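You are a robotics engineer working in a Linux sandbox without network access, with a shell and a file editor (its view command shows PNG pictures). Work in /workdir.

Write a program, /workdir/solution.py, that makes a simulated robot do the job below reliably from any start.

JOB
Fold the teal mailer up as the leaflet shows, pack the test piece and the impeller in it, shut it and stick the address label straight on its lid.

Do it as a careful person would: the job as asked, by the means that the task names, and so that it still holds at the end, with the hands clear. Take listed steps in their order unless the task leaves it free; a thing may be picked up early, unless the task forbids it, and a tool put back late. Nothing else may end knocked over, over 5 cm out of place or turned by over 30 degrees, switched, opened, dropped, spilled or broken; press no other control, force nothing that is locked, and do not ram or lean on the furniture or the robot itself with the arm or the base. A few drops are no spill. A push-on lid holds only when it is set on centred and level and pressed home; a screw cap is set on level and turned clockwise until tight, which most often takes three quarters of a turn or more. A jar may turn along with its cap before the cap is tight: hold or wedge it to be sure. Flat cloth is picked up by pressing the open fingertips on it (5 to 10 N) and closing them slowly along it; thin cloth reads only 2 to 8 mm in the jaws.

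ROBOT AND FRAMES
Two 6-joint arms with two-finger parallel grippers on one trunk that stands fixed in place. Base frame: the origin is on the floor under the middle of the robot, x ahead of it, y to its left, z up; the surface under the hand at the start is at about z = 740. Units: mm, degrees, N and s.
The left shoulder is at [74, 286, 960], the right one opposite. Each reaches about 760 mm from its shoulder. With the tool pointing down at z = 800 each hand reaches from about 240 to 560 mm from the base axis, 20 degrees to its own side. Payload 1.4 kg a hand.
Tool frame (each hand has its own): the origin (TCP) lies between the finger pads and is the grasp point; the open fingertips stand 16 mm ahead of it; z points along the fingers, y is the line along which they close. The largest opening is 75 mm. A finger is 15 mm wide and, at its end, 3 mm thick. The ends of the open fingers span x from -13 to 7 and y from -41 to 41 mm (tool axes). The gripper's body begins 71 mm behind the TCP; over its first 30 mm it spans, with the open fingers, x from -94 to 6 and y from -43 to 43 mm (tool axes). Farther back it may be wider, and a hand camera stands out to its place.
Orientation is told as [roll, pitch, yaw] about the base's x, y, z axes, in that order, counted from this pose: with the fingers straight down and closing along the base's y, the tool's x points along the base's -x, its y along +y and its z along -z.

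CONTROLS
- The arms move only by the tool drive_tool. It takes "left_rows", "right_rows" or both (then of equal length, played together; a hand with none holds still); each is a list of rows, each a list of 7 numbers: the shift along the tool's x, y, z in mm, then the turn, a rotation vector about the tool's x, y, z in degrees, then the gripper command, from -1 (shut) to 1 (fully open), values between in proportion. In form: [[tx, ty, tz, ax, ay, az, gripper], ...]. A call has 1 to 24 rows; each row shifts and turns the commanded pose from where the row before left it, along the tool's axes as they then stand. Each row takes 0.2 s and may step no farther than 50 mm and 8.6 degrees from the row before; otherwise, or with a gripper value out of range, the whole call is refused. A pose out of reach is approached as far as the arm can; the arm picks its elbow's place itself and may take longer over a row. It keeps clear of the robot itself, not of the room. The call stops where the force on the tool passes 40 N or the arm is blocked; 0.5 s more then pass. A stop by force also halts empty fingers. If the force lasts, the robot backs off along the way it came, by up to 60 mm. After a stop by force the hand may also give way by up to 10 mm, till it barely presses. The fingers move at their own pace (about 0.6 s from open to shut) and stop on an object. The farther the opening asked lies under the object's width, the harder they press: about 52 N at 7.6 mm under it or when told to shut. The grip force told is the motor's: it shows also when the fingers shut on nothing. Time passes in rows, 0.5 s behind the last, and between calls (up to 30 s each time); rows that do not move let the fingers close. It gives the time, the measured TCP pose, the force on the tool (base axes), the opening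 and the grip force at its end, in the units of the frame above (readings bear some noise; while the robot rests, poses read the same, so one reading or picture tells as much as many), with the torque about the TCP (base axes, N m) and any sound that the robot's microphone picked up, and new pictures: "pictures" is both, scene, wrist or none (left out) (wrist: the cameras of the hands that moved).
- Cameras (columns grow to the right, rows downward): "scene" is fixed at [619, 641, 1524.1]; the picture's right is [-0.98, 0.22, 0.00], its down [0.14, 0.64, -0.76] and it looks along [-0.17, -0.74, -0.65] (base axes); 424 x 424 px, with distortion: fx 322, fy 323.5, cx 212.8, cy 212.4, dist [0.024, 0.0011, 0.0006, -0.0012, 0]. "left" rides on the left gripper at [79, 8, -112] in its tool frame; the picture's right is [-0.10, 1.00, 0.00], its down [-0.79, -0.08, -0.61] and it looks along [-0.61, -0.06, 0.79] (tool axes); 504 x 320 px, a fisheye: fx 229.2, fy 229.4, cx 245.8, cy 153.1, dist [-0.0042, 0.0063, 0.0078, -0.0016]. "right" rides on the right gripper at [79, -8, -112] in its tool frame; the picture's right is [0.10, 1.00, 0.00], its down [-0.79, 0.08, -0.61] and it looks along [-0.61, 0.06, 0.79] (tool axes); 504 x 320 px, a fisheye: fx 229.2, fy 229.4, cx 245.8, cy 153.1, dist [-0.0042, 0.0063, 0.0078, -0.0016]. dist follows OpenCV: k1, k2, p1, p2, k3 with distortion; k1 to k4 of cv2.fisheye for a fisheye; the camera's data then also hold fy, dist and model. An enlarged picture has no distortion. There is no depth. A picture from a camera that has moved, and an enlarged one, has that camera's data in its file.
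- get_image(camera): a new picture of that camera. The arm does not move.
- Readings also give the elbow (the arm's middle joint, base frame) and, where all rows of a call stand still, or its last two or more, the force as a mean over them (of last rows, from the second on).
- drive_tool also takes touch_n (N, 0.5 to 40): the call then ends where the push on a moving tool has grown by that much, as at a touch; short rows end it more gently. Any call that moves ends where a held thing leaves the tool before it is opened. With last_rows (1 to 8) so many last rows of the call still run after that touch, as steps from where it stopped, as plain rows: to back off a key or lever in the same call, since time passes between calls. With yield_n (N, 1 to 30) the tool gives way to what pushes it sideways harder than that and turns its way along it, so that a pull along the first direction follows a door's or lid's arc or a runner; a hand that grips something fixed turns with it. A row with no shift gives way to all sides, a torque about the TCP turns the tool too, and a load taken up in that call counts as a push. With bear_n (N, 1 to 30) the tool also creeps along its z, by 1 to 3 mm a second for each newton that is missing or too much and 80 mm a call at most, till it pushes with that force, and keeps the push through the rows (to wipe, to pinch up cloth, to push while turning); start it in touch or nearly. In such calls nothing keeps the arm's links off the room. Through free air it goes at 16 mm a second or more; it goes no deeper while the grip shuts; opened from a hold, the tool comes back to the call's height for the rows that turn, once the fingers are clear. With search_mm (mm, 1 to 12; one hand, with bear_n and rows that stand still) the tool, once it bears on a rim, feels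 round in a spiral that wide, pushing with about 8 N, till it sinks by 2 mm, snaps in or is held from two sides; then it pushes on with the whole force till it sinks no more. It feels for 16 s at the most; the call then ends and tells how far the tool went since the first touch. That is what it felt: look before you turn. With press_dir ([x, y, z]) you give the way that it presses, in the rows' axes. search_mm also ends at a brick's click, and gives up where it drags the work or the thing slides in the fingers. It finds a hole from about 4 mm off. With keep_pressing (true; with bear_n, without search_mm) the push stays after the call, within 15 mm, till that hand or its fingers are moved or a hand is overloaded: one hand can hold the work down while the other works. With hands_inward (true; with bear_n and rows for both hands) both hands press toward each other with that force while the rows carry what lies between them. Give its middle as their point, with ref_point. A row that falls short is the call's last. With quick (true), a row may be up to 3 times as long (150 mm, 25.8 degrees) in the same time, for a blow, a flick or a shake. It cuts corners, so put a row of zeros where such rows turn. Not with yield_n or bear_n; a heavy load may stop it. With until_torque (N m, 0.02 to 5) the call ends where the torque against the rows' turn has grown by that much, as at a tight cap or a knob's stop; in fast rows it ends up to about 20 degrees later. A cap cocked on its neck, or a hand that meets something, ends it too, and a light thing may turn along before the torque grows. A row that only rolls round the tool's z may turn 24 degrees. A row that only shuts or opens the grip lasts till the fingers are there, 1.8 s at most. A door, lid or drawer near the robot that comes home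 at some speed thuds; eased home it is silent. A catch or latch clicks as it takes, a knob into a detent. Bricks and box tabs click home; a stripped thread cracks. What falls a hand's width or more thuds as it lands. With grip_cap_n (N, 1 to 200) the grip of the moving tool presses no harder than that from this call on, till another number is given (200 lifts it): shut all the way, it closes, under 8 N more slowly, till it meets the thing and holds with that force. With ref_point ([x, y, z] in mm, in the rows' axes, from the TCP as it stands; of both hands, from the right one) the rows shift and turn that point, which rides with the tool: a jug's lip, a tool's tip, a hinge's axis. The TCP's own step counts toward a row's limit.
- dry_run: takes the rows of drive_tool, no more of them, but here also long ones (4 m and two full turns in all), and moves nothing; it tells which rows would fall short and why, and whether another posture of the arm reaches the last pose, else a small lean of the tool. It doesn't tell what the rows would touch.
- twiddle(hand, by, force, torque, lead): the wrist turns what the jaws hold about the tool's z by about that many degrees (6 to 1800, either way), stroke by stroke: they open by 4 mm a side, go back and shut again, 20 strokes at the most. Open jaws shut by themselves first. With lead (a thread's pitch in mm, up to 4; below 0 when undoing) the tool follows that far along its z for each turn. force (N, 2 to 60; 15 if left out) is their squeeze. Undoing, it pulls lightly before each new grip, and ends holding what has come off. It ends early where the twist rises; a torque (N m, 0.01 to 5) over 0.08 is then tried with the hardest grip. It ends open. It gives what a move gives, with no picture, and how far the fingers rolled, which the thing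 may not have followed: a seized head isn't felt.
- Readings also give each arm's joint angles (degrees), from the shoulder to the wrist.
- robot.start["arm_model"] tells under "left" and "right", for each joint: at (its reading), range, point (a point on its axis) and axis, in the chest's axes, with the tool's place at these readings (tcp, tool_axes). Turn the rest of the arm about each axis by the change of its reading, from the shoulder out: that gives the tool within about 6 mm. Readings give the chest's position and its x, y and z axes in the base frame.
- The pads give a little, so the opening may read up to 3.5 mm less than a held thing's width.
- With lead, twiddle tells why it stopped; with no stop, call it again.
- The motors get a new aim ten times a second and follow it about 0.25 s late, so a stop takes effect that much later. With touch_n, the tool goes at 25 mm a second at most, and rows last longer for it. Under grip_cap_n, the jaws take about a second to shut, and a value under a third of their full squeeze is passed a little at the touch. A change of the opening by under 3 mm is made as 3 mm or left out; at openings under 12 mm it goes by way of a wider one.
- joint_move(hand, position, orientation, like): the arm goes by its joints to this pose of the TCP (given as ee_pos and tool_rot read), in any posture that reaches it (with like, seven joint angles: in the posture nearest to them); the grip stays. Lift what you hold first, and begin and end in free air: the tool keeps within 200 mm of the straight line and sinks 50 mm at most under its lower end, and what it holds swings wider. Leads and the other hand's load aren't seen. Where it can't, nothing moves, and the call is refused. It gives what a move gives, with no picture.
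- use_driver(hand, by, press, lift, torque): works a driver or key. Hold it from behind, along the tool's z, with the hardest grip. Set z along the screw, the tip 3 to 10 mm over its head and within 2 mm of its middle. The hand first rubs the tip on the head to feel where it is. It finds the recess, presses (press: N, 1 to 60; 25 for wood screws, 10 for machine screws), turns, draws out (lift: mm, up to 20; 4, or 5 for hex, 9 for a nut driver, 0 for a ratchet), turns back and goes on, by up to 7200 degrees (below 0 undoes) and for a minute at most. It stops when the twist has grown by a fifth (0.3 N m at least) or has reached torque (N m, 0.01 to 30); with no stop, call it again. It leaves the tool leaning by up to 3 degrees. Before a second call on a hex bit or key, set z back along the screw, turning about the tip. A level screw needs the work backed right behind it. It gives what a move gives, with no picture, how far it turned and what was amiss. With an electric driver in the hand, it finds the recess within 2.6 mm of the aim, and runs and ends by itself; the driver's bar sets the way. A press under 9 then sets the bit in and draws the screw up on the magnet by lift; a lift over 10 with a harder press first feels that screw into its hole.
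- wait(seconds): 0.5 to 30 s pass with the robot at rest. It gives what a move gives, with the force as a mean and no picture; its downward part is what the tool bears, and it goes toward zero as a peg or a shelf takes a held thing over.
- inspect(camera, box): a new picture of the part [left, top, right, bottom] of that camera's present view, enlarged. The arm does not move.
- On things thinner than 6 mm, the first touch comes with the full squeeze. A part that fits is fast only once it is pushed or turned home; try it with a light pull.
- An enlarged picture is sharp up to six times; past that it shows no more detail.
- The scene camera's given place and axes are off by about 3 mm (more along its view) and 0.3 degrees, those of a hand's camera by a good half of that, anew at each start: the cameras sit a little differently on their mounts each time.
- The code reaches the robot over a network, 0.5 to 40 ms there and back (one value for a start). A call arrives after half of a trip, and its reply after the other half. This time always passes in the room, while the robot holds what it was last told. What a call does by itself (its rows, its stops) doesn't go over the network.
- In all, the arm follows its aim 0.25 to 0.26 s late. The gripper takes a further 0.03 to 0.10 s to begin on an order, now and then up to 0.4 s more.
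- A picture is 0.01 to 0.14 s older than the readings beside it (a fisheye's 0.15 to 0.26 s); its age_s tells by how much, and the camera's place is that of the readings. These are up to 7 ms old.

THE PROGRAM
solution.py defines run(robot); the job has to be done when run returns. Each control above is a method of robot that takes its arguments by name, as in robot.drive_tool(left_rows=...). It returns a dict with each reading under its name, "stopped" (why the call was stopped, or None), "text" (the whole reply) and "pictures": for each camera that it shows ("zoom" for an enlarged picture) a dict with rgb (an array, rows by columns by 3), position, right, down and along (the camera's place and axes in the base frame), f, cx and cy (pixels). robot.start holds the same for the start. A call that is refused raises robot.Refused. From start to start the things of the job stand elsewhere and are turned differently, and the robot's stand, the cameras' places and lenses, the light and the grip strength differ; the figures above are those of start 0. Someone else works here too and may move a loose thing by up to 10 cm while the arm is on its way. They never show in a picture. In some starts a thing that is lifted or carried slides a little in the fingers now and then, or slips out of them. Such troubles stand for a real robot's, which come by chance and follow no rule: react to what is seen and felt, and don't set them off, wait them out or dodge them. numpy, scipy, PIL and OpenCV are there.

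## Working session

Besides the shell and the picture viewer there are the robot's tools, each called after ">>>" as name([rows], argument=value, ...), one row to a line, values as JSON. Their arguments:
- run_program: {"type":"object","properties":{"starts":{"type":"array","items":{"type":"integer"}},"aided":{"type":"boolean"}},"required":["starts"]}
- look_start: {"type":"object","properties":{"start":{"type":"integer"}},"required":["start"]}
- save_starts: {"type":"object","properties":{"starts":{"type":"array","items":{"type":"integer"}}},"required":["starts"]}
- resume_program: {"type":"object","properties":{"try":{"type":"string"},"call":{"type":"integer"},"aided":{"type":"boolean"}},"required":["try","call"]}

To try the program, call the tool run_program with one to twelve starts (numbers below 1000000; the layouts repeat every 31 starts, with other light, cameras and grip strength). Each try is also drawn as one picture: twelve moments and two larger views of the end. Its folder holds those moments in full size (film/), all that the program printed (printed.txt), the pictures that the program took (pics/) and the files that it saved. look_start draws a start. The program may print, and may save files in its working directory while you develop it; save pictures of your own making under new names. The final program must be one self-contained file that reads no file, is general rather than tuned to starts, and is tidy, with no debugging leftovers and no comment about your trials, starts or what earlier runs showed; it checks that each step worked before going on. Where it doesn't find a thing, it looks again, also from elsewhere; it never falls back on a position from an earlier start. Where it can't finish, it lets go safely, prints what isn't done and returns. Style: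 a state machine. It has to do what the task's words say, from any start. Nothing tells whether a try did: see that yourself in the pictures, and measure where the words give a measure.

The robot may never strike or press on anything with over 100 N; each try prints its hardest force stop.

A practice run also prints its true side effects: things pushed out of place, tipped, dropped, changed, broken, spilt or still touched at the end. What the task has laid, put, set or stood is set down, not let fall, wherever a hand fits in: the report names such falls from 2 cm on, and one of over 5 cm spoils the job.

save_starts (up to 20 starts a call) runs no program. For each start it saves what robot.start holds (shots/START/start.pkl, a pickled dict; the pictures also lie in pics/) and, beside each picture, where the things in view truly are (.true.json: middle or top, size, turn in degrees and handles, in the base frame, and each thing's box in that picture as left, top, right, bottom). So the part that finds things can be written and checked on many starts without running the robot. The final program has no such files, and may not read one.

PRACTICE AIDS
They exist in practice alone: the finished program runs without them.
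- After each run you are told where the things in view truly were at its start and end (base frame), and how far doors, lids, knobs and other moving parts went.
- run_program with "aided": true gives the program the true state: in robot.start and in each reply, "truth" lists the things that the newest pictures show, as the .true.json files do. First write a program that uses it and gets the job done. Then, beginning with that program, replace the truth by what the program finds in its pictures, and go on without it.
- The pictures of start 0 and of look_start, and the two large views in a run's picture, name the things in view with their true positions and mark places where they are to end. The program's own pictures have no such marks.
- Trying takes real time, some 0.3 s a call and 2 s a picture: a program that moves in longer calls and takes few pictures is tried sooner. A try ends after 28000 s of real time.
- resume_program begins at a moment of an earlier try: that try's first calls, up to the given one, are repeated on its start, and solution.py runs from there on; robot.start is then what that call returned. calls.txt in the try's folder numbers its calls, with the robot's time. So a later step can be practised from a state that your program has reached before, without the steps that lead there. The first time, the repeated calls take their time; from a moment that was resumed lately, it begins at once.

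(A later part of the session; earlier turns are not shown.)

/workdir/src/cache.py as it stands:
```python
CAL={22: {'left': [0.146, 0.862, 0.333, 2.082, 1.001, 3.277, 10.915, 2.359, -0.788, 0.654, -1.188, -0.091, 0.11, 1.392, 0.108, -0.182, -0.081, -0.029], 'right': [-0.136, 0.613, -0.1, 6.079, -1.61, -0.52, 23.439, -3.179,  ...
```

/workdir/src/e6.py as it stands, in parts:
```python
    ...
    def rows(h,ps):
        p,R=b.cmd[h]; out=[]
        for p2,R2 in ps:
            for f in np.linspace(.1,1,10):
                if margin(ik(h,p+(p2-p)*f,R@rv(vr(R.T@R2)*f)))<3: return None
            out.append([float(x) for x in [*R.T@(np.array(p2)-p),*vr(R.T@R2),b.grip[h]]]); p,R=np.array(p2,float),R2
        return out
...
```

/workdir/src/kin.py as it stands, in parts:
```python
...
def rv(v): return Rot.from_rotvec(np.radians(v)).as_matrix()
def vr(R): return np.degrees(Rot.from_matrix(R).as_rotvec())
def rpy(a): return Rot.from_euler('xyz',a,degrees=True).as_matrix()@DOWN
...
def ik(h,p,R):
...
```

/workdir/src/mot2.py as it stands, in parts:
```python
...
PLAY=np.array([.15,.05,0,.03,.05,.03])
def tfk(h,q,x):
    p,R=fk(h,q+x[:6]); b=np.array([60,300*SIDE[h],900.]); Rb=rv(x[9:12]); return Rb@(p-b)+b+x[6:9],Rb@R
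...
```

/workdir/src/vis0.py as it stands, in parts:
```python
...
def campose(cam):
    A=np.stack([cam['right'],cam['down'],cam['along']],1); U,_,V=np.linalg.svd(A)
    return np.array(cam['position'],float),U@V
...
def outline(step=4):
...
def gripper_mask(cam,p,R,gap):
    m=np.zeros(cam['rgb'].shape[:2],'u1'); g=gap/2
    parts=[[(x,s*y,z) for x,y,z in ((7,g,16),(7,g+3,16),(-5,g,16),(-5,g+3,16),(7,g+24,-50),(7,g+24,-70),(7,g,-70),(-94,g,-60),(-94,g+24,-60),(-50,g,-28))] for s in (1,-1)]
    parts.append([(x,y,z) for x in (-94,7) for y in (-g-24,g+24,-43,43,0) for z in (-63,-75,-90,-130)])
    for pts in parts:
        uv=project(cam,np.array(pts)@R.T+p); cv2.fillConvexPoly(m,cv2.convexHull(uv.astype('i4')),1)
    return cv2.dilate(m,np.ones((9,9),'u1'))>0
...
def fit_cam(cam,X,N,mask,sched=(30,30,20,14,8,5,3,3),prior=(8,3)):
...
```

```bash
cd /workdir && ls && ls src runs && cat src/kin.py && cat src/col.py
```

```text
__pycache__
cal1.pkl
cal1.py
cal2.py
cal3.py
colT.npy
colfit.py
colfit2.py
colfit3.py
colfit4.py
colx.npy
fake.py
flex.pkl
geo.py
id.py
mk.sh
mont.py
outl.py
pics
probe_all.pkl
rect.py
runs
shots
solution.py
src
start0
tab.py
runs:
002_start1
004_start3
005_start6
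006_start24
007_start23
008_start23
009_start23
010_start27
011_start27
012_start22
013_start10
014_start22
014_start25
014_start8
015_start22
016_start22
017_start22
018_start22
019_start22
020_start22
021_start10
021_start22
021_start25
021_start8
022_start0
023_start22
024_start22
025_start22

src:
cache.py
col.py
e1.py
e2.py
e3.py
e4.py
e5.py
e6.py
e7.py
kin.py
mot0.py
mot1.py
mot2.py
vis0.py
import numpy as np
from scipy.spatial.transform import Rotation as Rot
DOWN=np.diag([-1.,1,-1])
EX,EY,EZ=np.eye(3)
def rv(v): return Rot.from_rotvec(np.radians(v)).as_matrix()
def vr(R): return np.degrees(Rot.from_matrix(R).as_rotvec())
def rpy(a): return Rot.from_euler('xyz',a,degrees=True).as_matrix()@DOWN
def torpy(R): return Rot.from_matrix(R@DOWN).as_euler('xyz',degrees=True)
def unit(v): v=np.asarray(v,float); return v/np.linalg.norm(v)
SIDE={'left':1,'right':-1}
LO=np.array([-148,-88,2,-88,2,-118.]); HI=np.array([173,118,175,88,178,118.])
Q0=np.array([0,0,90,0,90,0.])
def chain(h):
    s=SIDE[h]
    P=np.array([[60,300*s,919.1],[80,300*s,960],[80,300*s,1224],[325,300*s,1284],[399,300*s,1284],[434.3,300*s,1284]],float)
    A=np.array([[0,0,-s],[0,1,0],[0,1,0],[0,1,0],[0,0,s],[-s,0,0]],float)
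    return P,A,np.array([565.3,300*s,1240]),np.array([[0,0,1],[0,1,0],[-1,0,0.]])
def rot(a,deg):
    t=np.radians(deg); K=np.array([[0,-a[2],a[1]],[a[2],0,-a[0]],[-a[1],a[0],0]])
    return np.eye(3)+np.sin(t)*K+(1-np.cos(t))*K@K
def fk(h,q,full=False):
    P,A,p,R=chain(h)
    for i in range(6):
        Ri=rot(A[i],q[i]-Q0[i])
        P[i+1:]=(P[i+1:]-P[i])@Ri.T+P[i];A[i+1:]=A[i+1:]@Ri.T;p=Ri@(p-P[i])+P[i];R=Ri@R
    return (p,R,P,A) if full else (p,R)
def jac(h,q):
    p,R,P,A=fk(h,q,True)
    return np.vstack([np.cross(A,p-P).T,A.T])   # mm/rad, rad/rad
def ik(h,p,R):
    s=SIDE[h]
    W=p-44*R[:,0]*1-166.3*R[:,2]
    d=W[:2]-[60,300*s]; az=np.arctan2(d[1],d[0]); r=np.hypot(*d)-20; z=W[2]-960
    Rl=rot(EZ,-np.degrees(az))@R
    t=Rl[:,2]
    yaw=np.degrees(np.arcsin(np.clip(t[1],-1,1))); pitch=np.degrees(np.arctan2(-t[2],t[0]))
    if pitch<-90: pitch+=360
    R5=rot(EY,pitch)@rot(EZ,yaw)
    x=R5.T@Rl[:,0]
    roll=np.degrees(np.arctan2(x[1],-x[2]))
    r-=74*np.cos(np.radians(pitch)); z+=74*np.sin(np.radians(pitch))
    L1,L2=264,np.hypot(245,60); D=np.hypot(r,z)
    c=(D*D-L1*L1-L2*L2)/(2*L1*L2)
    if abs(c)>1: return None
    e=np.arccos(c)
    q2=np.degrees(np.arctan2(r,z)-np.arctan2(L2*np.sin(e),L1+L2*np.cos(e)))
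    q3=np.degrees(e+np.arctan2(60,245))
    return np.array([-s*np.degrees(az),q2,q3,pitch-q2-(q3-90),90+s*yaw,-s*roll])
def margin(q): return -99 if q is None else float(np.min(np.minimum(q-LO,HI-q)))
CLINK=[1,1,2,2,3,4,4,4,4,4,4,4,4]
CAPS=np.array([[-183,-31,44,-25,8,5,39],[7,-13,-1,11,10,-9,39],[-62,2,-7,-20,1,69,33],[-2,0,35,5,1,71,31],[-6,2,-8,12,0,-1,32],[-42,-4,-100,-44,-9,-162,27],[-92,-36,-80,-92,36,-80,5],[-6,-45,-73,2,36,-77,3],[56,-3,-114,97,8,-120,9],[5,3,18,3,14,-55,3],[0,3,16,-97,23,-55,3],[5,-3,18,3,-14,-55,3],[0,-3,16,-97,-23,-55,3]],float)
def capsules(h,q,gap):
    p,R,P,A=fk(h,q,True); y=A[1]; z5=A[4]*SIDE[h]
    fr=lambda x:np.stack([unit(x),y,np.cross(unit(x),y)],1)
    O=np.array([P[2],P[3],P[4],P[4],p])[CLINK]; M=np.array([fr(P[2]-P[1]),fr(P[3]-P[2]),fr(P[4]-P[3]),np.stack([R[:,2],np.cross(z5,R[:,2]),z5],1),R])[CLINK]
    out=[]
    for a in (0,3):
        v=CAPS[:,a:a+3].copy(); v[-4:-2,1]+=gap/2; v[-2:,1]-=gap/2; v[8,1]*=SIDE[h]; out.append(O+np.einsum('kij,kj->ki',M,v))
    return out
def segd(a0,a1,b0,b1):
    d1,d2,r=a1-a0,b1-b0,a0-b0; dot=lambda u,v:np.sum(u*v,-1)
    a,e,f,c,b=dot(d1,d1)+1e-9,dot(d2,d2)+1e-9,dot(d2,r),dot(d1,r),dot(d1,d2)
    s=np.clip((b*f-c*e)/(a*e-b*b+1e-6),0,1); t=np.clip((b*s+f)/e,0,1); s=np.clip((b*t-c)/a,0,1)
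    return np.linalg.norm(r+d1*s[...,None]-d2*t[...,None],axis=-1)
def clearance(ql,qr,gl=0,gr=0):
    (a0,a1),(b0,b1)=capsules('left',ql,gl),capsules('right',qr,gr); r=CAPS[:,6]
    return float((segd(a0[:,None],a1[:,None],b0[None],b1[None])-r[:,None]-r[None]).min())
def body_clear(h,q,gap=0):
    a0,a1=capsules(h,q,gap); p=a0[:,None]+(a1-a0)[:,None]*np.linspace(0,1,6)[:,None]
    e=np.maximum([-100,-440,770]-p,p-[162,440,880]); return float(((np.linalg.norm(np.maximum(e,0),axis=-1)+np.minimum(e.max(-1),0)).min(1)-CAPS[:,6]).min())
```

```bash
cd /workdir && cat src/mot2.py && cat src/cache.py && cat src/e7.py && cat src/e4.py
```

```text
import json,pickle,time
from PIL import Image
np.set_printoptions(precision=1,suppress=True,linewidth=200)
KQ=np.array([80,80,80,10,10,10.]); FR=np.array([.25,.85,.55,.6,.6,.36])
def frame(z,x):
    z=unit(z); x=np.asarray(x,float); x=unit(x-z*(x@z)); return np.stack([x,np.cross(z,x),z],1)
class P:
    def __init__(s,p,R,g=None,F=(0,0,0),at=(1,0,16),T=(0,0,0)):
        s.R=R; s.at=np.array(at,float); s.tip=np.array(p,float); s.p=s.tip-R@s.at; s.g=g; s.F=np.array(F,float); s.T=np.array(T,float)
    def wrench(s): return np.r_[s.F/1000,np.cross(s.R@s.at,s.F)/1000+s.T]
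PLAY=np.array([.15,.05,0,.03,.05,.03])
def tfk(h,q,x):
    p,R=fk(h,q+x[:6]); b=np.array([60,300*SIDE[h],900.]); Rb=rv(x[9:12]); return Rb@(p-b)+b+x[6:9],Rb@R
def tik(h,p,R,x):
    b=np.array([60,300*SIDE[h],900.]); Rb=rv(x[9:12]); q=ik(h,Rb.T@(p-b-x[6:9])+b,Rb.T@R)
    return None if q is None else q-x[:6]
class Bot:
    def __init__(s,robot,cal):
        s.x={h:np.array(cal[h]) for h in SIDE}
        s.robot=robot; s.r=robot.start; s.log=[]; s.strict=True; s.truth={}
        s.cmd={h:s.meas(h) for h in SIDE}; s.grip={h:min(1,s.r[h+'_finger_gap']/37.5-1) for h in SIDE}
        s.sg={h:np.zeros(6) for h in SIDE}; s.des={h:P(*s.true(h),at=(0,0,0)) for h in SIDE}
        s.note(robot.start)
    def note(s,r):
        for t in r.get('truth',[]) or []: s.truth[t['name'].replace('teal mailer ','')]=t
        if 'left_ee_pos' in r:
            s.r=r; s.log.append(({k:v for k,v in r.items() if k not in('pictures','text','truth')},dict(s.cmd)))
        return r
    def meas(s,h): return np.array(s.r[h+'_ee_pos']),rpy(s.r[h+'_tool_rot'])
    def true(s,h): return tfk(h,ik(h,*s.meas(h))-PLAY*s.sg[h],s.x[h])
    def force(s,h): return np.array(s.r[h+'_contact_force'])
    def jm(s,h,w):
        q=tik(h,w.p,w.R,s.x[h]); s.cmd[h]=fk(h,q); s.des[h]=w; s.sg[h]=np.zeros(6); w=P(*fk(h,q),at=(0,0,0))
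        return s.note(s.robot.joint_move(hand=h,position=[float(x) for x in w.p],orientation=[float(x) for x in torpy(w.R)],like=[float(x) for x in np.insert(q,2,0)]))
    def go(s,step=20,turn=5,kw={},df=4,**paths):
        n=max(len(v) for v in paths.values())
        seq={h:[] for h in paths}
        for i in range(n):
            tg={h:v[min(i,len(v)-1)] for h,v in paths.items()}; cur=s.des
            m=max(1,*[int(np.ceil(max(np.linalg.norm(tg[h].p-cur[h].p)/step,np.linalg.norm(vr(cur[h].R.T@tg[h].R))/turn+np.linalg.norm(tg[h].F-cur[h].F)/df+np.linalg.norm(tg[h].T-cur[h].T))-1e-6)) for h in paths])
            for h in paths:
                a,t=cur[h],tg[h]; qp=tik(h,a.p,a.R,s.x[h]); a0=a.p+a.R@t.at
                if t.g is not None: s.grip[h]=t.g/37.5-1
                for k in range(1,m+1):
                    f=k/m; R=a.R@rv(vr(a.R.T@t.R)*f); p=a0+(t.tip-a0)*f-R@t.at; w=a.wrench()*(1-f)+t.wrench()*f
                    q=tik(h,p,R,s.x[h])
                    if margin(q)<0: raise RuntimeError(f'reach {h} {p} {q}')
                    s.sg[h]=np.clip(s.sg[h]+(q-qp)/0.15,-1,1); qp=q
                    tau=jac(h,q).T@w
                    qc=np.clip(q+(FR+PLAY)*s.sg[h]+np.degrees(tau/KQ),LO+.5,HI-.5)
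                    seq[h].append(fk(h,qc)+(s.grip[h],))
                s.des[h]=t
        N=len(seq[h])
        Q={k:[ik(k,*x[:2]) for x in seq[k]] if k in seq else [ik(k,*s.cmd[k])]*N for k in SIDE}; G=[(s.grip[k]+1)*37.5 for k in SIDE]
        cl=min(clearance(a,c,*G) for a,c in zip(Q['left'],Q['right'])); bd=min(body_clear(k,a) for k in seq for a in Q[k]); mg=min(margin(a) for k in seq for a in Q[k])
        if cl<10 or bd<10 or mg<2: print('  ! arm %.0f body %.0f joint %.0f'%(cl,bd,mg),{k:s.des[k].tip for k in seq})
        for a in range(0,N,24):
            args={}
            for h in paths:
                rows=[];p,R=s.cmd[h]
                for p2,R2,g in seq[h][a:a+24]:
                    t,w=R.T@(p2-p),vr(R.T@R2); k=min(1,49.9/max(np.linalg.norm(t),1e-9),8.55/max(np.linalg.norm(w),1e-9))
                    rows.append([float(x) for x in [*t*k,*w*k,g]]);p,R=p+R@t*k,R@rv(w*k)
                args[h+'_rows']=rows; s.cmd[h]=(p,R)
            r=s.note(s.robot.drive_tool(**args,**kw))
            bad=[k+r[k] for k in r if 'reach' in k]+([r['stopped']] if r['stopped'] else [])
            if bad:
                print('STOP',bad)
                for h in paths: s.cmd[h]=s.meas(h); s.des[h]=P(*s.true(h),at=(0,0,0))
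                if s.strict: s.save(); raise RuntimeError('stop')
                break
        return r
    def show(s,h,tag=''):
        p,R=s.true(h); d=s.des[h]; c,M=s.box(); q=ik(h,*s.meas(h)); J=jac(h,q); Jt=(J[:3]+np.cross(J[3:].T,R@d.at).T)/1000; e=ik(h,*s.cmd[h])-q-FR*s.sg[h]; W=1/(KQ*np.radians(FR))
        F=np.linalg.lstsq(Jt.T*W[:,None],KQ*np.radians(e)*W,rcond=None)[0]
        print(tag,h[0],'tip',M.T@(p+R@d.at-c),'err',M.T@(p+R@d.at-d.tip),'push',M.T@F,'gap',s.r[h+'_finger_gap'])
    def zoom(s,pt,half=35):
        p=s.robot.start['pictures'].get('scene') or SCENE
        c=np.array(pt)-p['position']; u=p['f']*c@p['right']/(c@p['along'])+p['cx']; v=p['f']*c@p['down']/(c@p['along'])+p['cy']
        u=np.clip(u,half,424-half);v=np.clip(v,half,424-half)
        return s.note(s.robot.inspect(camera='scene',box=[int(u-half),int(v-half),int(u+half),int(v+half)]))['pictures']['zoom']
    def save(s): pickle.dump(s.log,open('log.pkl','wb'))
    def box(s):
        t=s.truth['teal mailer']; return np.array([t['centre'][0],t['centre'][1],740.]),rot(EZ,t['yaw'])
    def angles(s,pic=True,half=60):
        if pic in SIDE: s.note(s.robot.get_image(camera=pic))
        elif pic: s.zoom(s.box()[0],half)
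        t=s.truth['teal mailer']
        print('   box',t['centre'],t['yaw'],t['tilt'],{''.join(w[0] for w in k.split()):v['now'] for k,v in s.truth.items() if 'now' in v and abs(v['now'])>0.5})
def pointing(az,al,roll=0):
    """tool z along azimuth az, al below level; roll 0: closing direction level, camera up"""
    d=rot(EZ,az)@EX; z=d*np.cos(np.radians(al))-EZ*np.sin(np.radians(al))
    return frame(z,d*np.sin(np.radians(al))+EZ*np.cos(np.radians(al)))@rot(EZ,roll)
def cs(a): return np.cos(np.radians(a)),np.sin(np.radians(a))
CAL={22: {'left': [0.146, 0.862, 0.333, 2.082, 1.001, 3.277, 10.915, 2.359, -0.788, 0.654, -1.188, -0.091, 0.11, 1.392, 0.108, -0.182, -0.081, -0.029], 'right': [-0.136, 0.613, -0.1, 6.079, -1.61, -0.52, 23.439, -3.179, -5.722, -0.661, -0.752, -0.088, -0.613, -0.807, -4.054, -0.122, -0.208, 0.003]}, 25: {'left': [0.03, 0.66, -0.102, -0.146, 0.594, 2.85, -1.62, 1.716, 1.959, 0.444, -0.475, -0.019, -0.069, 0.964, -3.714, 0.201, -0.164, -0.023], 'right': [0.313, 0.413, 0.028, -2.057, 1.728, -1.97, -7.236, 2.038, 1.502, -0.218, -0.384, 0.2, -0.052, -0.468, -2.915, -0.028, -0.102, -0.007]}, 8: {'left': [-0.123, 0.598, 0.003, -1.004, -1.351, 0.875, -2.711, 3.869, 1.094, 0.518, -0.563, 0.08, 0.79, 1.93, -1.891, 0.105, -0.01, -0.02], 'right': [-0.212, 0.417, -0.355, -2.235, -0.315, -2.656, -11.816, 3.96, 1.303, -0.632, -0.394, -0.137, 1.119, 0.936, -2.976, -0.018, -0.201, -0.022]}}
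def run(robot):
    n=22 if abs(robot.start['left_ee_pos'][0]-250.8)<3 else 25
    b=Bot(robot,CAL[n]); b.strict=False; c,M=b.box(); yaw=b.truth['teal mailer']['yaw']
    W=lambda *a: c+M@np.array(a,float); h='left'; out=[]
    T=W(30 if n==22 else 20,-170,0); az=yaw+90
    b.go(right=[P((330,-300,980),DOWN)],step=40,turn=8)
    def shot(tag):
        r=b.note(robot.get_image(camera=h)); out.append(dict(tag=tag,cam=r['pictures'][h],r={k:v for k,v in r.items() if k not in('pictures','truth')},cmd=b.cmd[h],sg=b.sg[h].copy(),box=b.box(),F=b.des[h].F))
    for i,R in enumerate((pointing(az,88,180) if n==25 else pointing(az+20,88,180),pointing(az,45,90),pointing(az+45,60,180))):
        if i==0: b.jm(h,P(T+[0,0,80],R))
        b.go(left=[P(T+[0,0,30],R,0),P(T+[0,0,6],R)]); shot('free')
        for F in ((0,0,-8),(0,0,-20),(8,0,-15),(-8,0,-15),(0,8,-15),(0,-8,-15)):
            b.go(left=[P(T,R,F=F)],df=6); shot('load')
        b.go(left=[P(T,R),P(T+[0,0,30],R)],df=6); shot('free')
    pickle.dump((n,out),open('flex.pkl','wb'))
BETA=0
def run(robot):
    b=Bot(robot,CAL[22]); b.strict=False; c,M=b.box(); yaw=b.truth['teal mailer']['yaw']
    W=lambda *a: c+M@np.array(a,float)
    RL=pointing(75,40,-90); H=(20,-20)
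    b.jm('right',P(W(*H,80),RL))
    b.go(right=[P(W(*H,40),RL,0),P(W(*H,15),RL)])
    b.go(right=[P(W(*H,2),RL),P(W(*H,2),RL,F=(0,0,-18))]); b.show('right'); print(b.force('right'))
    h='left'; X=35; d=M@[0,1,0]; gap=50; push=9; down=4; roll=90
    R=pointing(yaw+90,83,roll)
    at=(1,-np.sign(R[2,1])*gap/2,16); Q=lambda p,g=None,F=(0,0,0):P(p,R,g,F,at)
    b.jm(h,Q(W(X,-135,70)))
    b.go(left=[Q(W(X,-135,30),gap),Q(W(X,-127,8))])
    b.go(left=[Q(W(X,-126,0)),Q(W(X,-126,0),F=(0,0,-down)),Q(W(X,-119,0),F=(0,0,-down)),Q(W(X,-119,0),F=push*d+[0,0,-down])],step=3); b.show(h)
    path=[]
    for a in (10,20,30,40):
        co,si=cs(a); T=min(a*.25,2.2+a*.09); path.append(Q(W(X,-53.5-64*co,64*si),F=M@[0,push*co+T*si,-push*si+T*co]))
    b.go(left=path,step=4); b.show(h,a); b.angles(h)
    b.go(left=[Q(W(X,-125,64*si)),Q(W(X,-140,64*si))],step=10); b.angles(h)
    c,M=b.box()
    def G(a,r,g=None,dn=0,T=0,off=0):
        co,si=cs(a); return P(W(X,-56.5-r*co-off*si,1.5+r*si-off*co),pointing(yaw+90,a,roll)@rot(EY,BETA),g,(0,0,-dn),T=-T*M[:,0])
    b.go(left=[G(30,85,40,off=5),G(28,75,off=4),G(28,40),G(28,22)]); b.show(h); b.angles(h)
    b.go(left=[G(28,22,0)]); b.show(h); b.angles(h)
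    b.go(right=[P(W(*H,2),RL),P(W(*H,40),RL),P(W(20,120,120),RL),P(W(20,300,150),DOWN)])
    cur=28
    for top,hold in ((90,0),(90,4),(90,10),(90,30),(90,90),(100,0)):
        b.go(left=[G(a,22,0,dn=7,T=.3) for a in np.arange(cur+5,top+1,5)]); t0=b.r['time_s']
        while hold>0: b.note(robot.wait(seconds=min(30,hold))); hold-=30
        b.angles(h); cur=55; print('held',b.r['time_s']-t0)
        b.go(left=[G(cur,22,0,dn=3),G(cur,22,60),G(cur,22,60),G(cur,35,60)]); b.angles(h)
        b.go(left=[G(cur,22,60),G(cur,22,0),G(cur,22,0)]);
    b.save()
```

```bash
cd /workdir && ls start0/pics pics shots/22 shots/22/pics runs/025_start22 runs/025_start22/film | head -120; cat src/vis0.py; cat cal3.py; cat src/e3.py; cat mont.py; cat fake.py
```

```text
pics:
m.png
m0.png
m1.png
rect.npy

runs/025_start22:
calls.txt
film
film.png
log.pkl
pics
printed.txt
solution.py

runs/025_start22/film:
00_0s.png
01_6s.png
02_18s.png
03_24s.png
04_36s.png
05_44s.png
06_66s.png
07_97s.png
08_134s.png
09_165s.png
10_207s.png
11_208s.png

shots/22:
pics
start.pkl

shots/22/pics:
000_left.json
000_left.png
000_left.true.json
000_right.json
000_right.png
000_right.true.json
000_scene.json
000_scene.png
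000_scene.true.json

start0/pics:
000_left.json
000_left.png
000_right.json
000_right.png
000_scene.json
000_scene.png
import cv2
from scipy.ndimage import map_coordinates
def project(cam,X,pose=None):
    c,A=pose if pose is not None else campose(cam)
    d=(np.asarray(X,float)-c)@A; x,y,z=d[...,0],d[...,1],d[...,2]; k=cam.get('dist')
    if cam.get('model')=='fisheye':
        r=np.hypot(x,y)+1e-9; t=np.arctan2(r,z); t2=t*t
        s=t*(1+t2*(k[0]+t2*(k[1]+t2*(k[2]+t2*k[3]))))/r; u,v=x*s,y*s
    else:
        z=np.maximum(z,1e-3); u,v=x/z,y/z
        if k is not None:
            r2=u*u+v*v; s=1+r2*(k[0]+r2*(k[1]+r2*k[4]))
            u,v=u*s+2*k[2]*u*v+k[3]*(r2+2*u*u),v*s+k[2]*(r2+2*v*v)+2*k[3]*u*v
    return np.stack([cam['f']*u+cam['cx'],cam.get('fy',cam['f'])*v+cam['cy']],-1)
def campose(cam):
    A=np.stack([cam['right'],cam['down'],cam['along']],1); U,_,V=np.linalg.svd(A)
    return np.array(cam['position'],float),U@V
HALF=[(0,-109.5),(5.5,-111),(9.5,-115),(11,-120.5),(91,-120.5),(91,-118.3),(119,-116.2),(143.3,-102),(143.3,-64),(139.5,-60),None,(144,-58.4),(157.8,-58.4),(157.8,-54.3),(225.5,-51),(225.5,-42),None,(225.5,-17),(225.5,17),None,(225.5,42),(225.5,51),(157.8,54.3),(157.8,58.4),(144,58.4),None,(139.5,60),(143.3,64),(143.3,102),(119,116),(97,117.8),None,(95,125.4),(100.3,127.8),(109.5,134.2),(118.5,143.1),(130,158.3),(137,169.5),(137,204.5),(83.5,224),(83.5,231),(78,231),(78,265.5),(76.4,273.7),(71.9,280.7),(64.5,285.9),(56,287.6),(0,287.6)]
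def outline(step=4):
    P=[];N=[]
    for a,b in zip(HALF,HALF[1:]):
        if a is None or b is None: continue
        a,b=np.array(a,float),np.array(b,float); L=np.linalg.norm(b-a); n=max(1,int(L/step)); t=(b-a)/L
        for k in range(n):
            p=a+(b-a)*(k+.5)/n
            for s in (1,-1): P.append([s*p[0],p[1],3]); N.append([s*t[1],-t[0],0])
    return np.array(P),np.array(N)
def tealness(rgb):
    a=cv2.GaussianBlur(rgb.astype('f4'),(0,0),.7)
    d=(a[...,1]+a[...,2])/2-a[...,0]
    return d,d/((a[...,1]+a[...,2])/2+a[...,0]+20)
def gripper_mask(cam,p,R,gap):
    m=np.zeros(cam['rgb'].shape[:2],'u1'); g=gap/2
    parts=[[(x,s*y,z) for x,y,z in ((7,g,16),(7,g+3,16),(-5,g,16),(-5,g+3,16),(7,g+24,-50),(7,g+24,-70),(7,g,-70),(-94,g,-60),(-94,g+24,-60),(-50,g,-28))] for s in (1,-1)]
    parts.append([(x,y,z) for x in (-94,7) for y in (-g-24,g+24,-43,43,0) for z in (-63,-75,-90,-130)])
    for pts in parts:
        uv=project(cam,np.array(pts)@R.T+p); cv2.fillConvexPoly(m,cv2.convexHull(uv.astype('i4')),1)
    return cv2.dilate(m,np.ones((9,9),'u1'))>0
def find_edges(maps,mask,uv,n,reach):
    d,c=maps; s=np.arange(-reach-3,reach+3.01,.5)
    Q=uv[:,None]+n[:,None]*s[None,:,None]; ij=[Q[...,1],Q[...,0]]
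    D=map_coordinates(d,ij,order=1); C=map_coordinates(c,ij,order=1); B=map_coordinates(mask.astype('f4'),ij,order=1,cval=1)>0
    k=5; ins,out=C[:,:-2*k],C[:,2*k:]; sm=s[k:-k]
    g=(D[:,k-1:-k-1]-D[:,k+1:-k+1])
    ok=(ins>.13)&(out<.5*ins)&~B[:,:-2*k]&~B[:,2*k:]
    ok[:,1:-1]&=(g[:,1:-1]>=g[:,2:])&(g[:,1:-1]>=g[:,:-2])&(g[:,1:-1]>.12*(D[:,1:-2*k-1]-D[:,2*k+1:-1])); ok[:,0]=ok[:,-1]=False
    i=np.argmin(np.where(ok,abs(sm),1e9),1); r=np.arange(len(uv)); good=ok[r,i]; i=np.clip(i,1,len(sm)-2)
    a,b,e=g[r,i-1],g[r,i],g[r,i+1]; den=a-2*b+e
    return sm[i]+np.clip(.25*(a-e)/np.where(abs(den)<1e-6,-1,den),-.5,.5),good
def fit_cam(cam,X,N,mask,sched=(30,30,20,14,8,5,3,3),prior=(8,3)):
    maps=tealness(cam['rgb']); c0,A0=campose(cam); x=np.zeros(6); piv=c0+A0[:,2]*150
    mask=mask|(cam['rgb'].max(2)<12)
    def pose(x): Rx=rv(x[3:]); return piv+x[:3]+Rx@(c0-piv),Rx@A0
    Wp=np.diag(1/np.repeat(prior,3)**2)
    for reach in sched:
        uv=project(cam,X,pose(x)); T=np.cross(N,EZ); t=project(cam,X+T,pose(x))-uv; n=np.stack([t[:,1],-t[:,0]],1); n/=np.linalg.norm(n,axis=1)[:,None]+1e-9
        n*=np.sign(np.sum(n*(project(cam,X+N,pose(x))-uv),1))[:,None]
        s,ok=find_edges(maps,mask,uv,n,reach); tg=(uv+n*s[:,None])[ok]; n=n[ok]
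        f=lambda x:np.sum((project(cam,X[ok],pose(x))-tg)*n,1)
        for it in range(3):
            r=f(x); J=np.stack([(f(x+e*.01)-r)/.01 for e in np.eye(6)],1); w=1/(1+(r/(reach/6))**2)/max(1,reach/2)**2
            H=J.T@(J*w[:,None])+Wp; x=x-np.linalg.solve(H,J.T@(w*r)+Wp@x)
    r=f(x); return pose(x),H,np.sum(abs(r)<1),np.median(abs(r))
exec(open('src/kin.py').read())
import pickle
from scipy.optimize import least_squares
np.set_printoptions(precision=2,suppress=True,linewidth=220)
res=pickle.load(open('cal1.pkl','rb'))
SIG=np.array([.5,.7,.7,3,2,2, 15,5,5,.6,1,.4, 1.5,1.5,2,.15,.15,.15]); PLAY=np.array([.15,.05,0,.03,.05,.03])
def model(h,q,x):
    p,R=fk(h,q+x[:6]); b=np.array([60,300*SIDE[h],900.]); Rb=rv(x[9:12]); p=Rb@(p-b)+b+x[6:9]; R=Rb@R
    return p+R@x[12:15],R@rv(x[15:18])
C={}
for (s,h),D in res.items():
    D=[d for d in D if d[4]>80 and d[5]<.2]
    def f(v):
        r=[]
        for d in D:
            p,R=model(h,d[0]-PLAY*np.sign(d[3]),v); r+=[*(p-d[1]),*(vr(R@d[2].T)*4)]
        return np.r_[r,v/SIG*.6]
    v=least_squares(f,np.zeros(18),max_nfev=15).x; r=f(v)[:-18].reshape(-1,6)
    print(s,h[0],np.sqrt((r[:,:3]**2).sum(1).mean()).round(2),v); C.setdefault(s,{})[h]=v.round(3).tolist()
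open('src/cache.py','w').write('CAL=%r\n'%C)
def run(robot):
    b=Bot(robot); c,M=b.box(); b.strict=False
    rng=np.random.default_rng(1); out=[]
    park={h:P([300,520*SIDE[h],1000],rot(EZ,30*SIDE[h])@DOWN) for h in SIDE}
    for h in SIDE: b.jm(h,park[h])
    mid=c+M@[0,70,0]
    out.append(('scene',b.zoom(mid,95)))
    for h in SIDE:
        n=0
        while n<24:
            R=pointing(-SIDE[h]*rng.uniform(-20,110),rng.uniform(35,100),rng.uniform(-180,180))
            p=mid+[rng.uniform(-120,60),rng.uniform(-100,100),rng.uniform(60,150)]
            w=P(p,R); q=ik(h,w.p,R)
            if margin(q)<10 or q[2]<25 or q[2]>135: continue
            look=R@[-.4,0,.9]
            if look[2]>-.55: continue
            w0=P(p+rng.uniform(-15,15,3)+[0,0,15],rv(rng.uniform(-4,4,3))@R)
            if margin(ik(h,w0.p,w0.R))<3: continue
            try: b.jm(h,w0)
            except robot.Refused as e: continue
            r=b.go(**{h:[w]}); q0=ik(h,w0.p,w0.R)
            r2=robot.wait(seconds=.5); b.note(r2)
            pic=robot.get_image(camera=h)['pictures'][h]
            out.append((h,pic,b.meas(h),q-q0,q)); n+=1
        b.jm(h,P(b.meas(h)[0]+[0,0,80],b.meas(h)[1])) if margin(ik(h,P(b.meas(h)[0]+[0,0,80],b.meas(h)[1]).p,b.meas(h)[1]))>0 else 0
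        b.jm(h,park[h])
    pickle.dump((out,b.truth),open('cal.pkl','wb'))
import sys,glob,numpy as np
from PIL import Image,ImageDraw
run=sorted(glob.glob('/workdir/runs/%s*'%sys.argv[1]))[-1]
pat=sys.argv[2] if len(sys.argv)>2 else 'zoom'
fs=sorted(glob.glob(run+'/pics/*%s.png'%pat)) if pat!='film' else sorted(glob.glob(run+'/film/*.png'))
if len(sys.argv)>3: fs=eval('fs[%s]'%sys.argv[3]) if ':' in sys.argv[3] else [fs[int(i)] for i in sys.argv[3].split(',')]
nc=int(sys.argv[4]) if len(sys.argv)>4 else 4
sc=float(sys.argv[5]) if len(sys.argv)>5 else 1
ims=[Image.open(f).convert('RGB') for f in fs]; w,h=[int(x*sc) for x in ims[0].size]
M=Image.new('RGB',(w*min(nc,len(ims)),h*((len(ims)+nc-1)//nc)))
for i,(im,f) in enumerate(zip(ims,fs)):
    a=np.array(im.resize((w,h),Image.LANCZOS))/255; a=np.clip(a/np.percentile(a,99),0,1)**0.75
    im=Image.fromarray((a*255).astype('uint8')); ImageDraw.Draw(im).text((3,3),f.split('/')[-1],fill=(255,0,0)); M.paste(im,(w*(i%nc),h*(i//nc)))
M.save('/workdir/pics/m.png'); print(len(fs),M.size)
import sys,pickle,json,glob
src=open('solution.py').read(); g={}; exec(src,g); globals().update(g)
class Fake:
    Refused=RuntimeError
    def __init__(s,n):
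        s.start=pickle.load(open(f'shots/{n}/start.pkl','rb')); s.start['truth']=sum([json.load(open(f))['things'] for f in glob.glob(f'shots/{n}/pics/*.true.json')],[])
        s.r={k:v for k,v in s.start.items() if k not in('truth',)}; s.r['stopped']=None
    def joint_move(s,hand,position,orientation,like=None): s.r=dict(s.r); s.r[hand+'_ee_pos']=position; s.r[hand+'_tool_rot']=orientation; return s.r
    def drive_tool(s,**k):
        s.r=dict(s.r)
        for h in SIDE:
            p,R=np.array(s.r[h+'_ee_pos']),rpy(s.r[h+'_tool_rot'])
            for w in k.get(h+'_rows',[]): p,R=p+R@w[:3],R@rv(w[3:6])
            s.r[h+'_ee_pos'],s.r[h+'_tool_rot']=p,torpy(R)
        return s.r
    def get_image(s,**k): return s.r
    wait=get_image
g['Bot'].show=lambda s,h,tag='':None; g['Bot'].angles=lambda *a,**k:None; g['Bot'].save=lambda s:None
g['run'](Fake(int(sys.argv[1])))
```

View /workdir/start0/pics/000_scene.png

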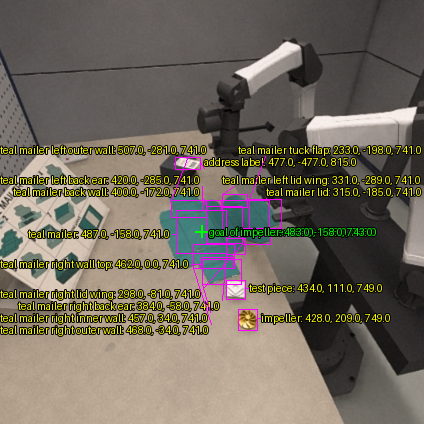

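>>> run_program(starts=[22], aided=true)

```text
start 22: the program ran to its end; ended at 36 s after 50 calls; force stops 0; side effects: none; picture: runs/026_start22/film.png
truly, at the start (base frame, mm): teal mailer middle [433.0, -12.0, 741.0], turned -180.0 degrees; test piece middle [264.0, 212.0, 749.0], turned 80.0 degrees; teal mailer inside top [433.0, -16.0, 743.0], turned -180.0 degrees; impeller middle [492.0, 318.0, 749.0], turned -51.0 degrees; address label middle [363.0, -390.0, 815.0], turned -90.0 degrees; teal mailer right lid wing middle [328.0, -187.0, 741.0], turned to 0.0 degrees (shut 90.0, open 0.0); teal mailer lid middle [433.0, -187.0, 741.0], turned to -0.0 degrees (shut 90.0, open 0.0); teal mailer right back ear middle [318.0, -99.0, 741.0], turned to 0.0 degrees (shut 90.0, open 0.0); teal mailer back wall middle [433.0, -100.0, 741.0], turned to -0.0 degrees (shut 90.0, open 0.0); teal mailer tuck flap middle [433.0, -269.0, 741.0], turned to -0.0 degrees (shut 90.0, open 0.0); teal mailer right outer wall middle [308.0, -12.0, 741.0], turned to -0.0 degrees (shut 90.0, open 0.0); teal mailer left lid wing middle [538.0, -187.0, 741.0], turned to 0.0 degrees (shut 90.0, open 0.0); teal mailer right front ear middle [318.0, 74.0, 741.0], turned to -0.0 degrees (shut 90.0, open 0.0); label feeder middle [401.0, -390.0, 777.0], turned -90.0 degrees; teal mailer right wall top middle [273.0, -12.0, 741.0], turned to 0.0 degrees (shut 90.0, open 0.0); teal mailer right inner wall middle [239.0, -12.0, 741.0], turned to 0.0 degrees (shut 90.0, open 0.0)
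truly, at the end (base frame, mm): teal mailer middle [433.0, -12.0, 741.0], turned -180.0 degrees; test piece middle [264.0, 212.0, 749.0], turned 80.0 degrees; teal mailer inside top [433.0, -16.0, 743.0], turned -180.0 degrees; impeller middle [492.0, 318.0, 749.0], turned -51.0 degrees; address label middle [363.0, -390.0, 815.0], turned -90.0 degrees; teal mailer front wall middle [433.0, 76.0, 741.0], turned to 0.0 degrees (shut 90.0, open 0.0); teal mailer right front ear middle [318.0, 74.0, 741.0], turned to -0.0 degrees (shut 90.0, open 0.0); teal mailer left front ear middle [548.0, 75.0, 741.0], turned to -0.0 degrees (shut 90.0, open 0.0); teal mailer right outer wall middle [308.0, -12.0, 741.0], turned to -0.0 degrees (shut 90.0, open 0.0); teal mailer right wall top middle [273.0, -12.0, 741.0], turned to 0.0 degrees (shut 90.0, open 0.0); teal mailer right inner wall middle [239.0, -12.0, 741.0], turned to 0.0 degrees (shut 90.0, open 0.0); teal mailer left outer wall middle [558.0, -12.0, 741.0], turned to -0.0 degrees (shut 90.0, open 0.0); label feeder middle [401.0, -390.0, 777.0], turned -90.0 degrees; teal mailer left wall top middle [593.0, -12.0, 741.0], turned to 0.0 degrees (shut 90.0, open 0.0); teal mailer back wall middle [433.0, -100.0, 741.0], turned to -0.0 degrees (shut 90.0, open 0.0); teal mailer tuck flap middle [433.0, -269.0, 741.0], turned to -0.0 degrees (shut 90.0, open 0.0)
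truly, parts that move: teal mailer right lid wing turns from 90 (shut) to 0 (open) degrees: 0 at the start, 0 to 0 on the way, 0 at the end; teal mailer lid turns from 90 (shut) to 0 (open) degrees: -0 at the start, -0 to -0 on the way, -0 at the end; teal mailer right back ear turns from 90 (shut) to 0 (open) degrees: 0 at the start, 0 to 0 on the way, 0 at the end; teal mailer back wall turns from 90 (shut) to 0 (open) degrees: -0 at the start, -0 to -0 on the way, -0 at the end; teal mailer tuck flap turns from 90 (shut) to 0 (open) degrees: -0 at the start, -0 to -0 on the way, -0 at the end; teal mailer right outer wall turns from 90 (shut) to 0 (open) degrees: -0 at the start, -0 to -0 on the way, -0 at the end; teal mailer left lid wing turns from 90 (shut) to 0 (open) degrees: 0 at the start, 0 to 0 on the way, 0 at the end; teal mailer right front ear turns from 90 (shut) to 0 (open) degrees: -0 at the start, -0 to -0 on the way, -0 at the end
```

```bash
cd /workdir && cat > flexfit.py <<'E'
for f in ('kin','col','mot2','cache','vis0'): exec(open(f'src/{f}.py').read())
np.set_printoptions(precision=2,suppress=True,linewidth=220)
n,out=pickle.load(open('runs/026_start22/flex.pkl','rb'))
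X0,N0=outline(); h='left'; x=np.array(CAL[n][h]); rows=[]
for d in out:
    cam=d['cam']; r=d['r']; c,M=d['box']; pm,Rm=np.array(r[h+'_ee_pos']),rpy(r[h+'_tool_rot']); q=ik(h,pm,Rm); qc=ik(h,*d['cmd'])
    c0,A0=campose(cam); cl,Al=Rm.T@(c0-pm),Rm.T@A0
    p,R=tfk(h,q-PLAY*d['sg'],x); p,R=p+R@x[12:15],R@rv(x[15:18])
    cam2=dict(cam); cam2['position']=p+R@cl; A=R@Al; cam2['right'],cam2['down'],cam2['along']=A.T
    mask=gripper_mask(cam,pm,Rm,r[h+'_finger_gap'])
    (c1,A1),H,ng,med=fit_cam(cam2,X0@M.T+c,N0@M.T,mask,sched=(14,10,8,5,3,3))
    R1=A1@Al.T; p1=c1-R1@cl
    print(d['tag'],d['F'],'dq',qc-q,'| dtip',p1+R1@[1,0,16]-p-R@[1,0,16],'drot',vr(R1@R.T),ng,round(med,2))
    rows.append((q,qc,d['sg'],p,R,p1,R1,H,c1,A1))
pickle.dump(rows,open('flexrows.pkl','wb'))
E
python3 flexfit.py
```

```text
Traceback (most recent call last):
  File "/workdir/flexfit.py", line 6, in <module>
    cam=d['cam']; r=d['r']; c,M=d['box']; pm,Rm=np.array(r[h+'_ee_pos']),rpy(r[h+'_tool_rot']); q=ik(h,pm,Rm); qc=ik(h,*d['cmd'])
                                                         ~^^^^^^^^^^^^^
KeyError: 'left_ee_pos'
```

```bash
cd /workdir && python3 - <<'E'
import pickle
n,out=pickle.load(open('runs/026_start22/flex.pkl','rb'))
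print(out[0]['r'].keys(), out[0]['cam'].keys()); print({k:v for k,v in out[0]['cam'].items() if k!='rgb'}); print(out[0]['r'])
E
head -30 runs/026_start22/calls.txt
```

```text
dict_keys(['stopped', 'text', 'taken']) dict_keys(['position', 'right', 'down', 'along', 'f', 'cx', 'cy', 'fy', 'dist', 'model', 'age_s', 'rgb'])
{'position': array([383.1, 232.6, 866.4]), 'right': array([0.9805, 0.1958, 0.0176]), 'down': array([ 0.1327, -0.7254,  0.6754]), 'along': array([ 0.145 , -0.6599, -0.7373]), 'f': 229.2, 'cx': 245.8, 'cy': 153.1, 'fy': 229.4, 'dist': array([-0.0042,  0.0063,  0.0078, -0.0016]), 'model': 'fisheye', 'age_s': 0.235}
{'stopped': None, 'text': 'taken', 'taken': ''}
1 1.4 s drive_tool
2 2.6 s joint_move
3 4.2 s drive_tool
4 4.2 s get_image
5 5.2 s drive_tool
6 5.2 s get_image
7 6.2 s drive_tool
8 6.2 s get_image
9 7.2 s drive_tool
10 7.2 s get_image
11 8.4 s drive_tool
12 8.4 s get_image
13 9.4 s drive_tool
14 9.4 s get_image
15 10.6 s drive_tool
16 10.6 s get_image
17 12.2 s drive_tool
18 12.2 s get_image
19 16.6 s drive_tool
20 16.7 s get_image
21 17.6 s drive_tool
22 17.6 s get_image
23 18.6 s drive_tool
24 18.6 s get_image
25 19.6 s drive_tool
26 19.6 s get_image
27 20.8 s drive_tool
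28 20.8 s get_image
29 21.9 s drive_tool
30 21.9 s get_image
```

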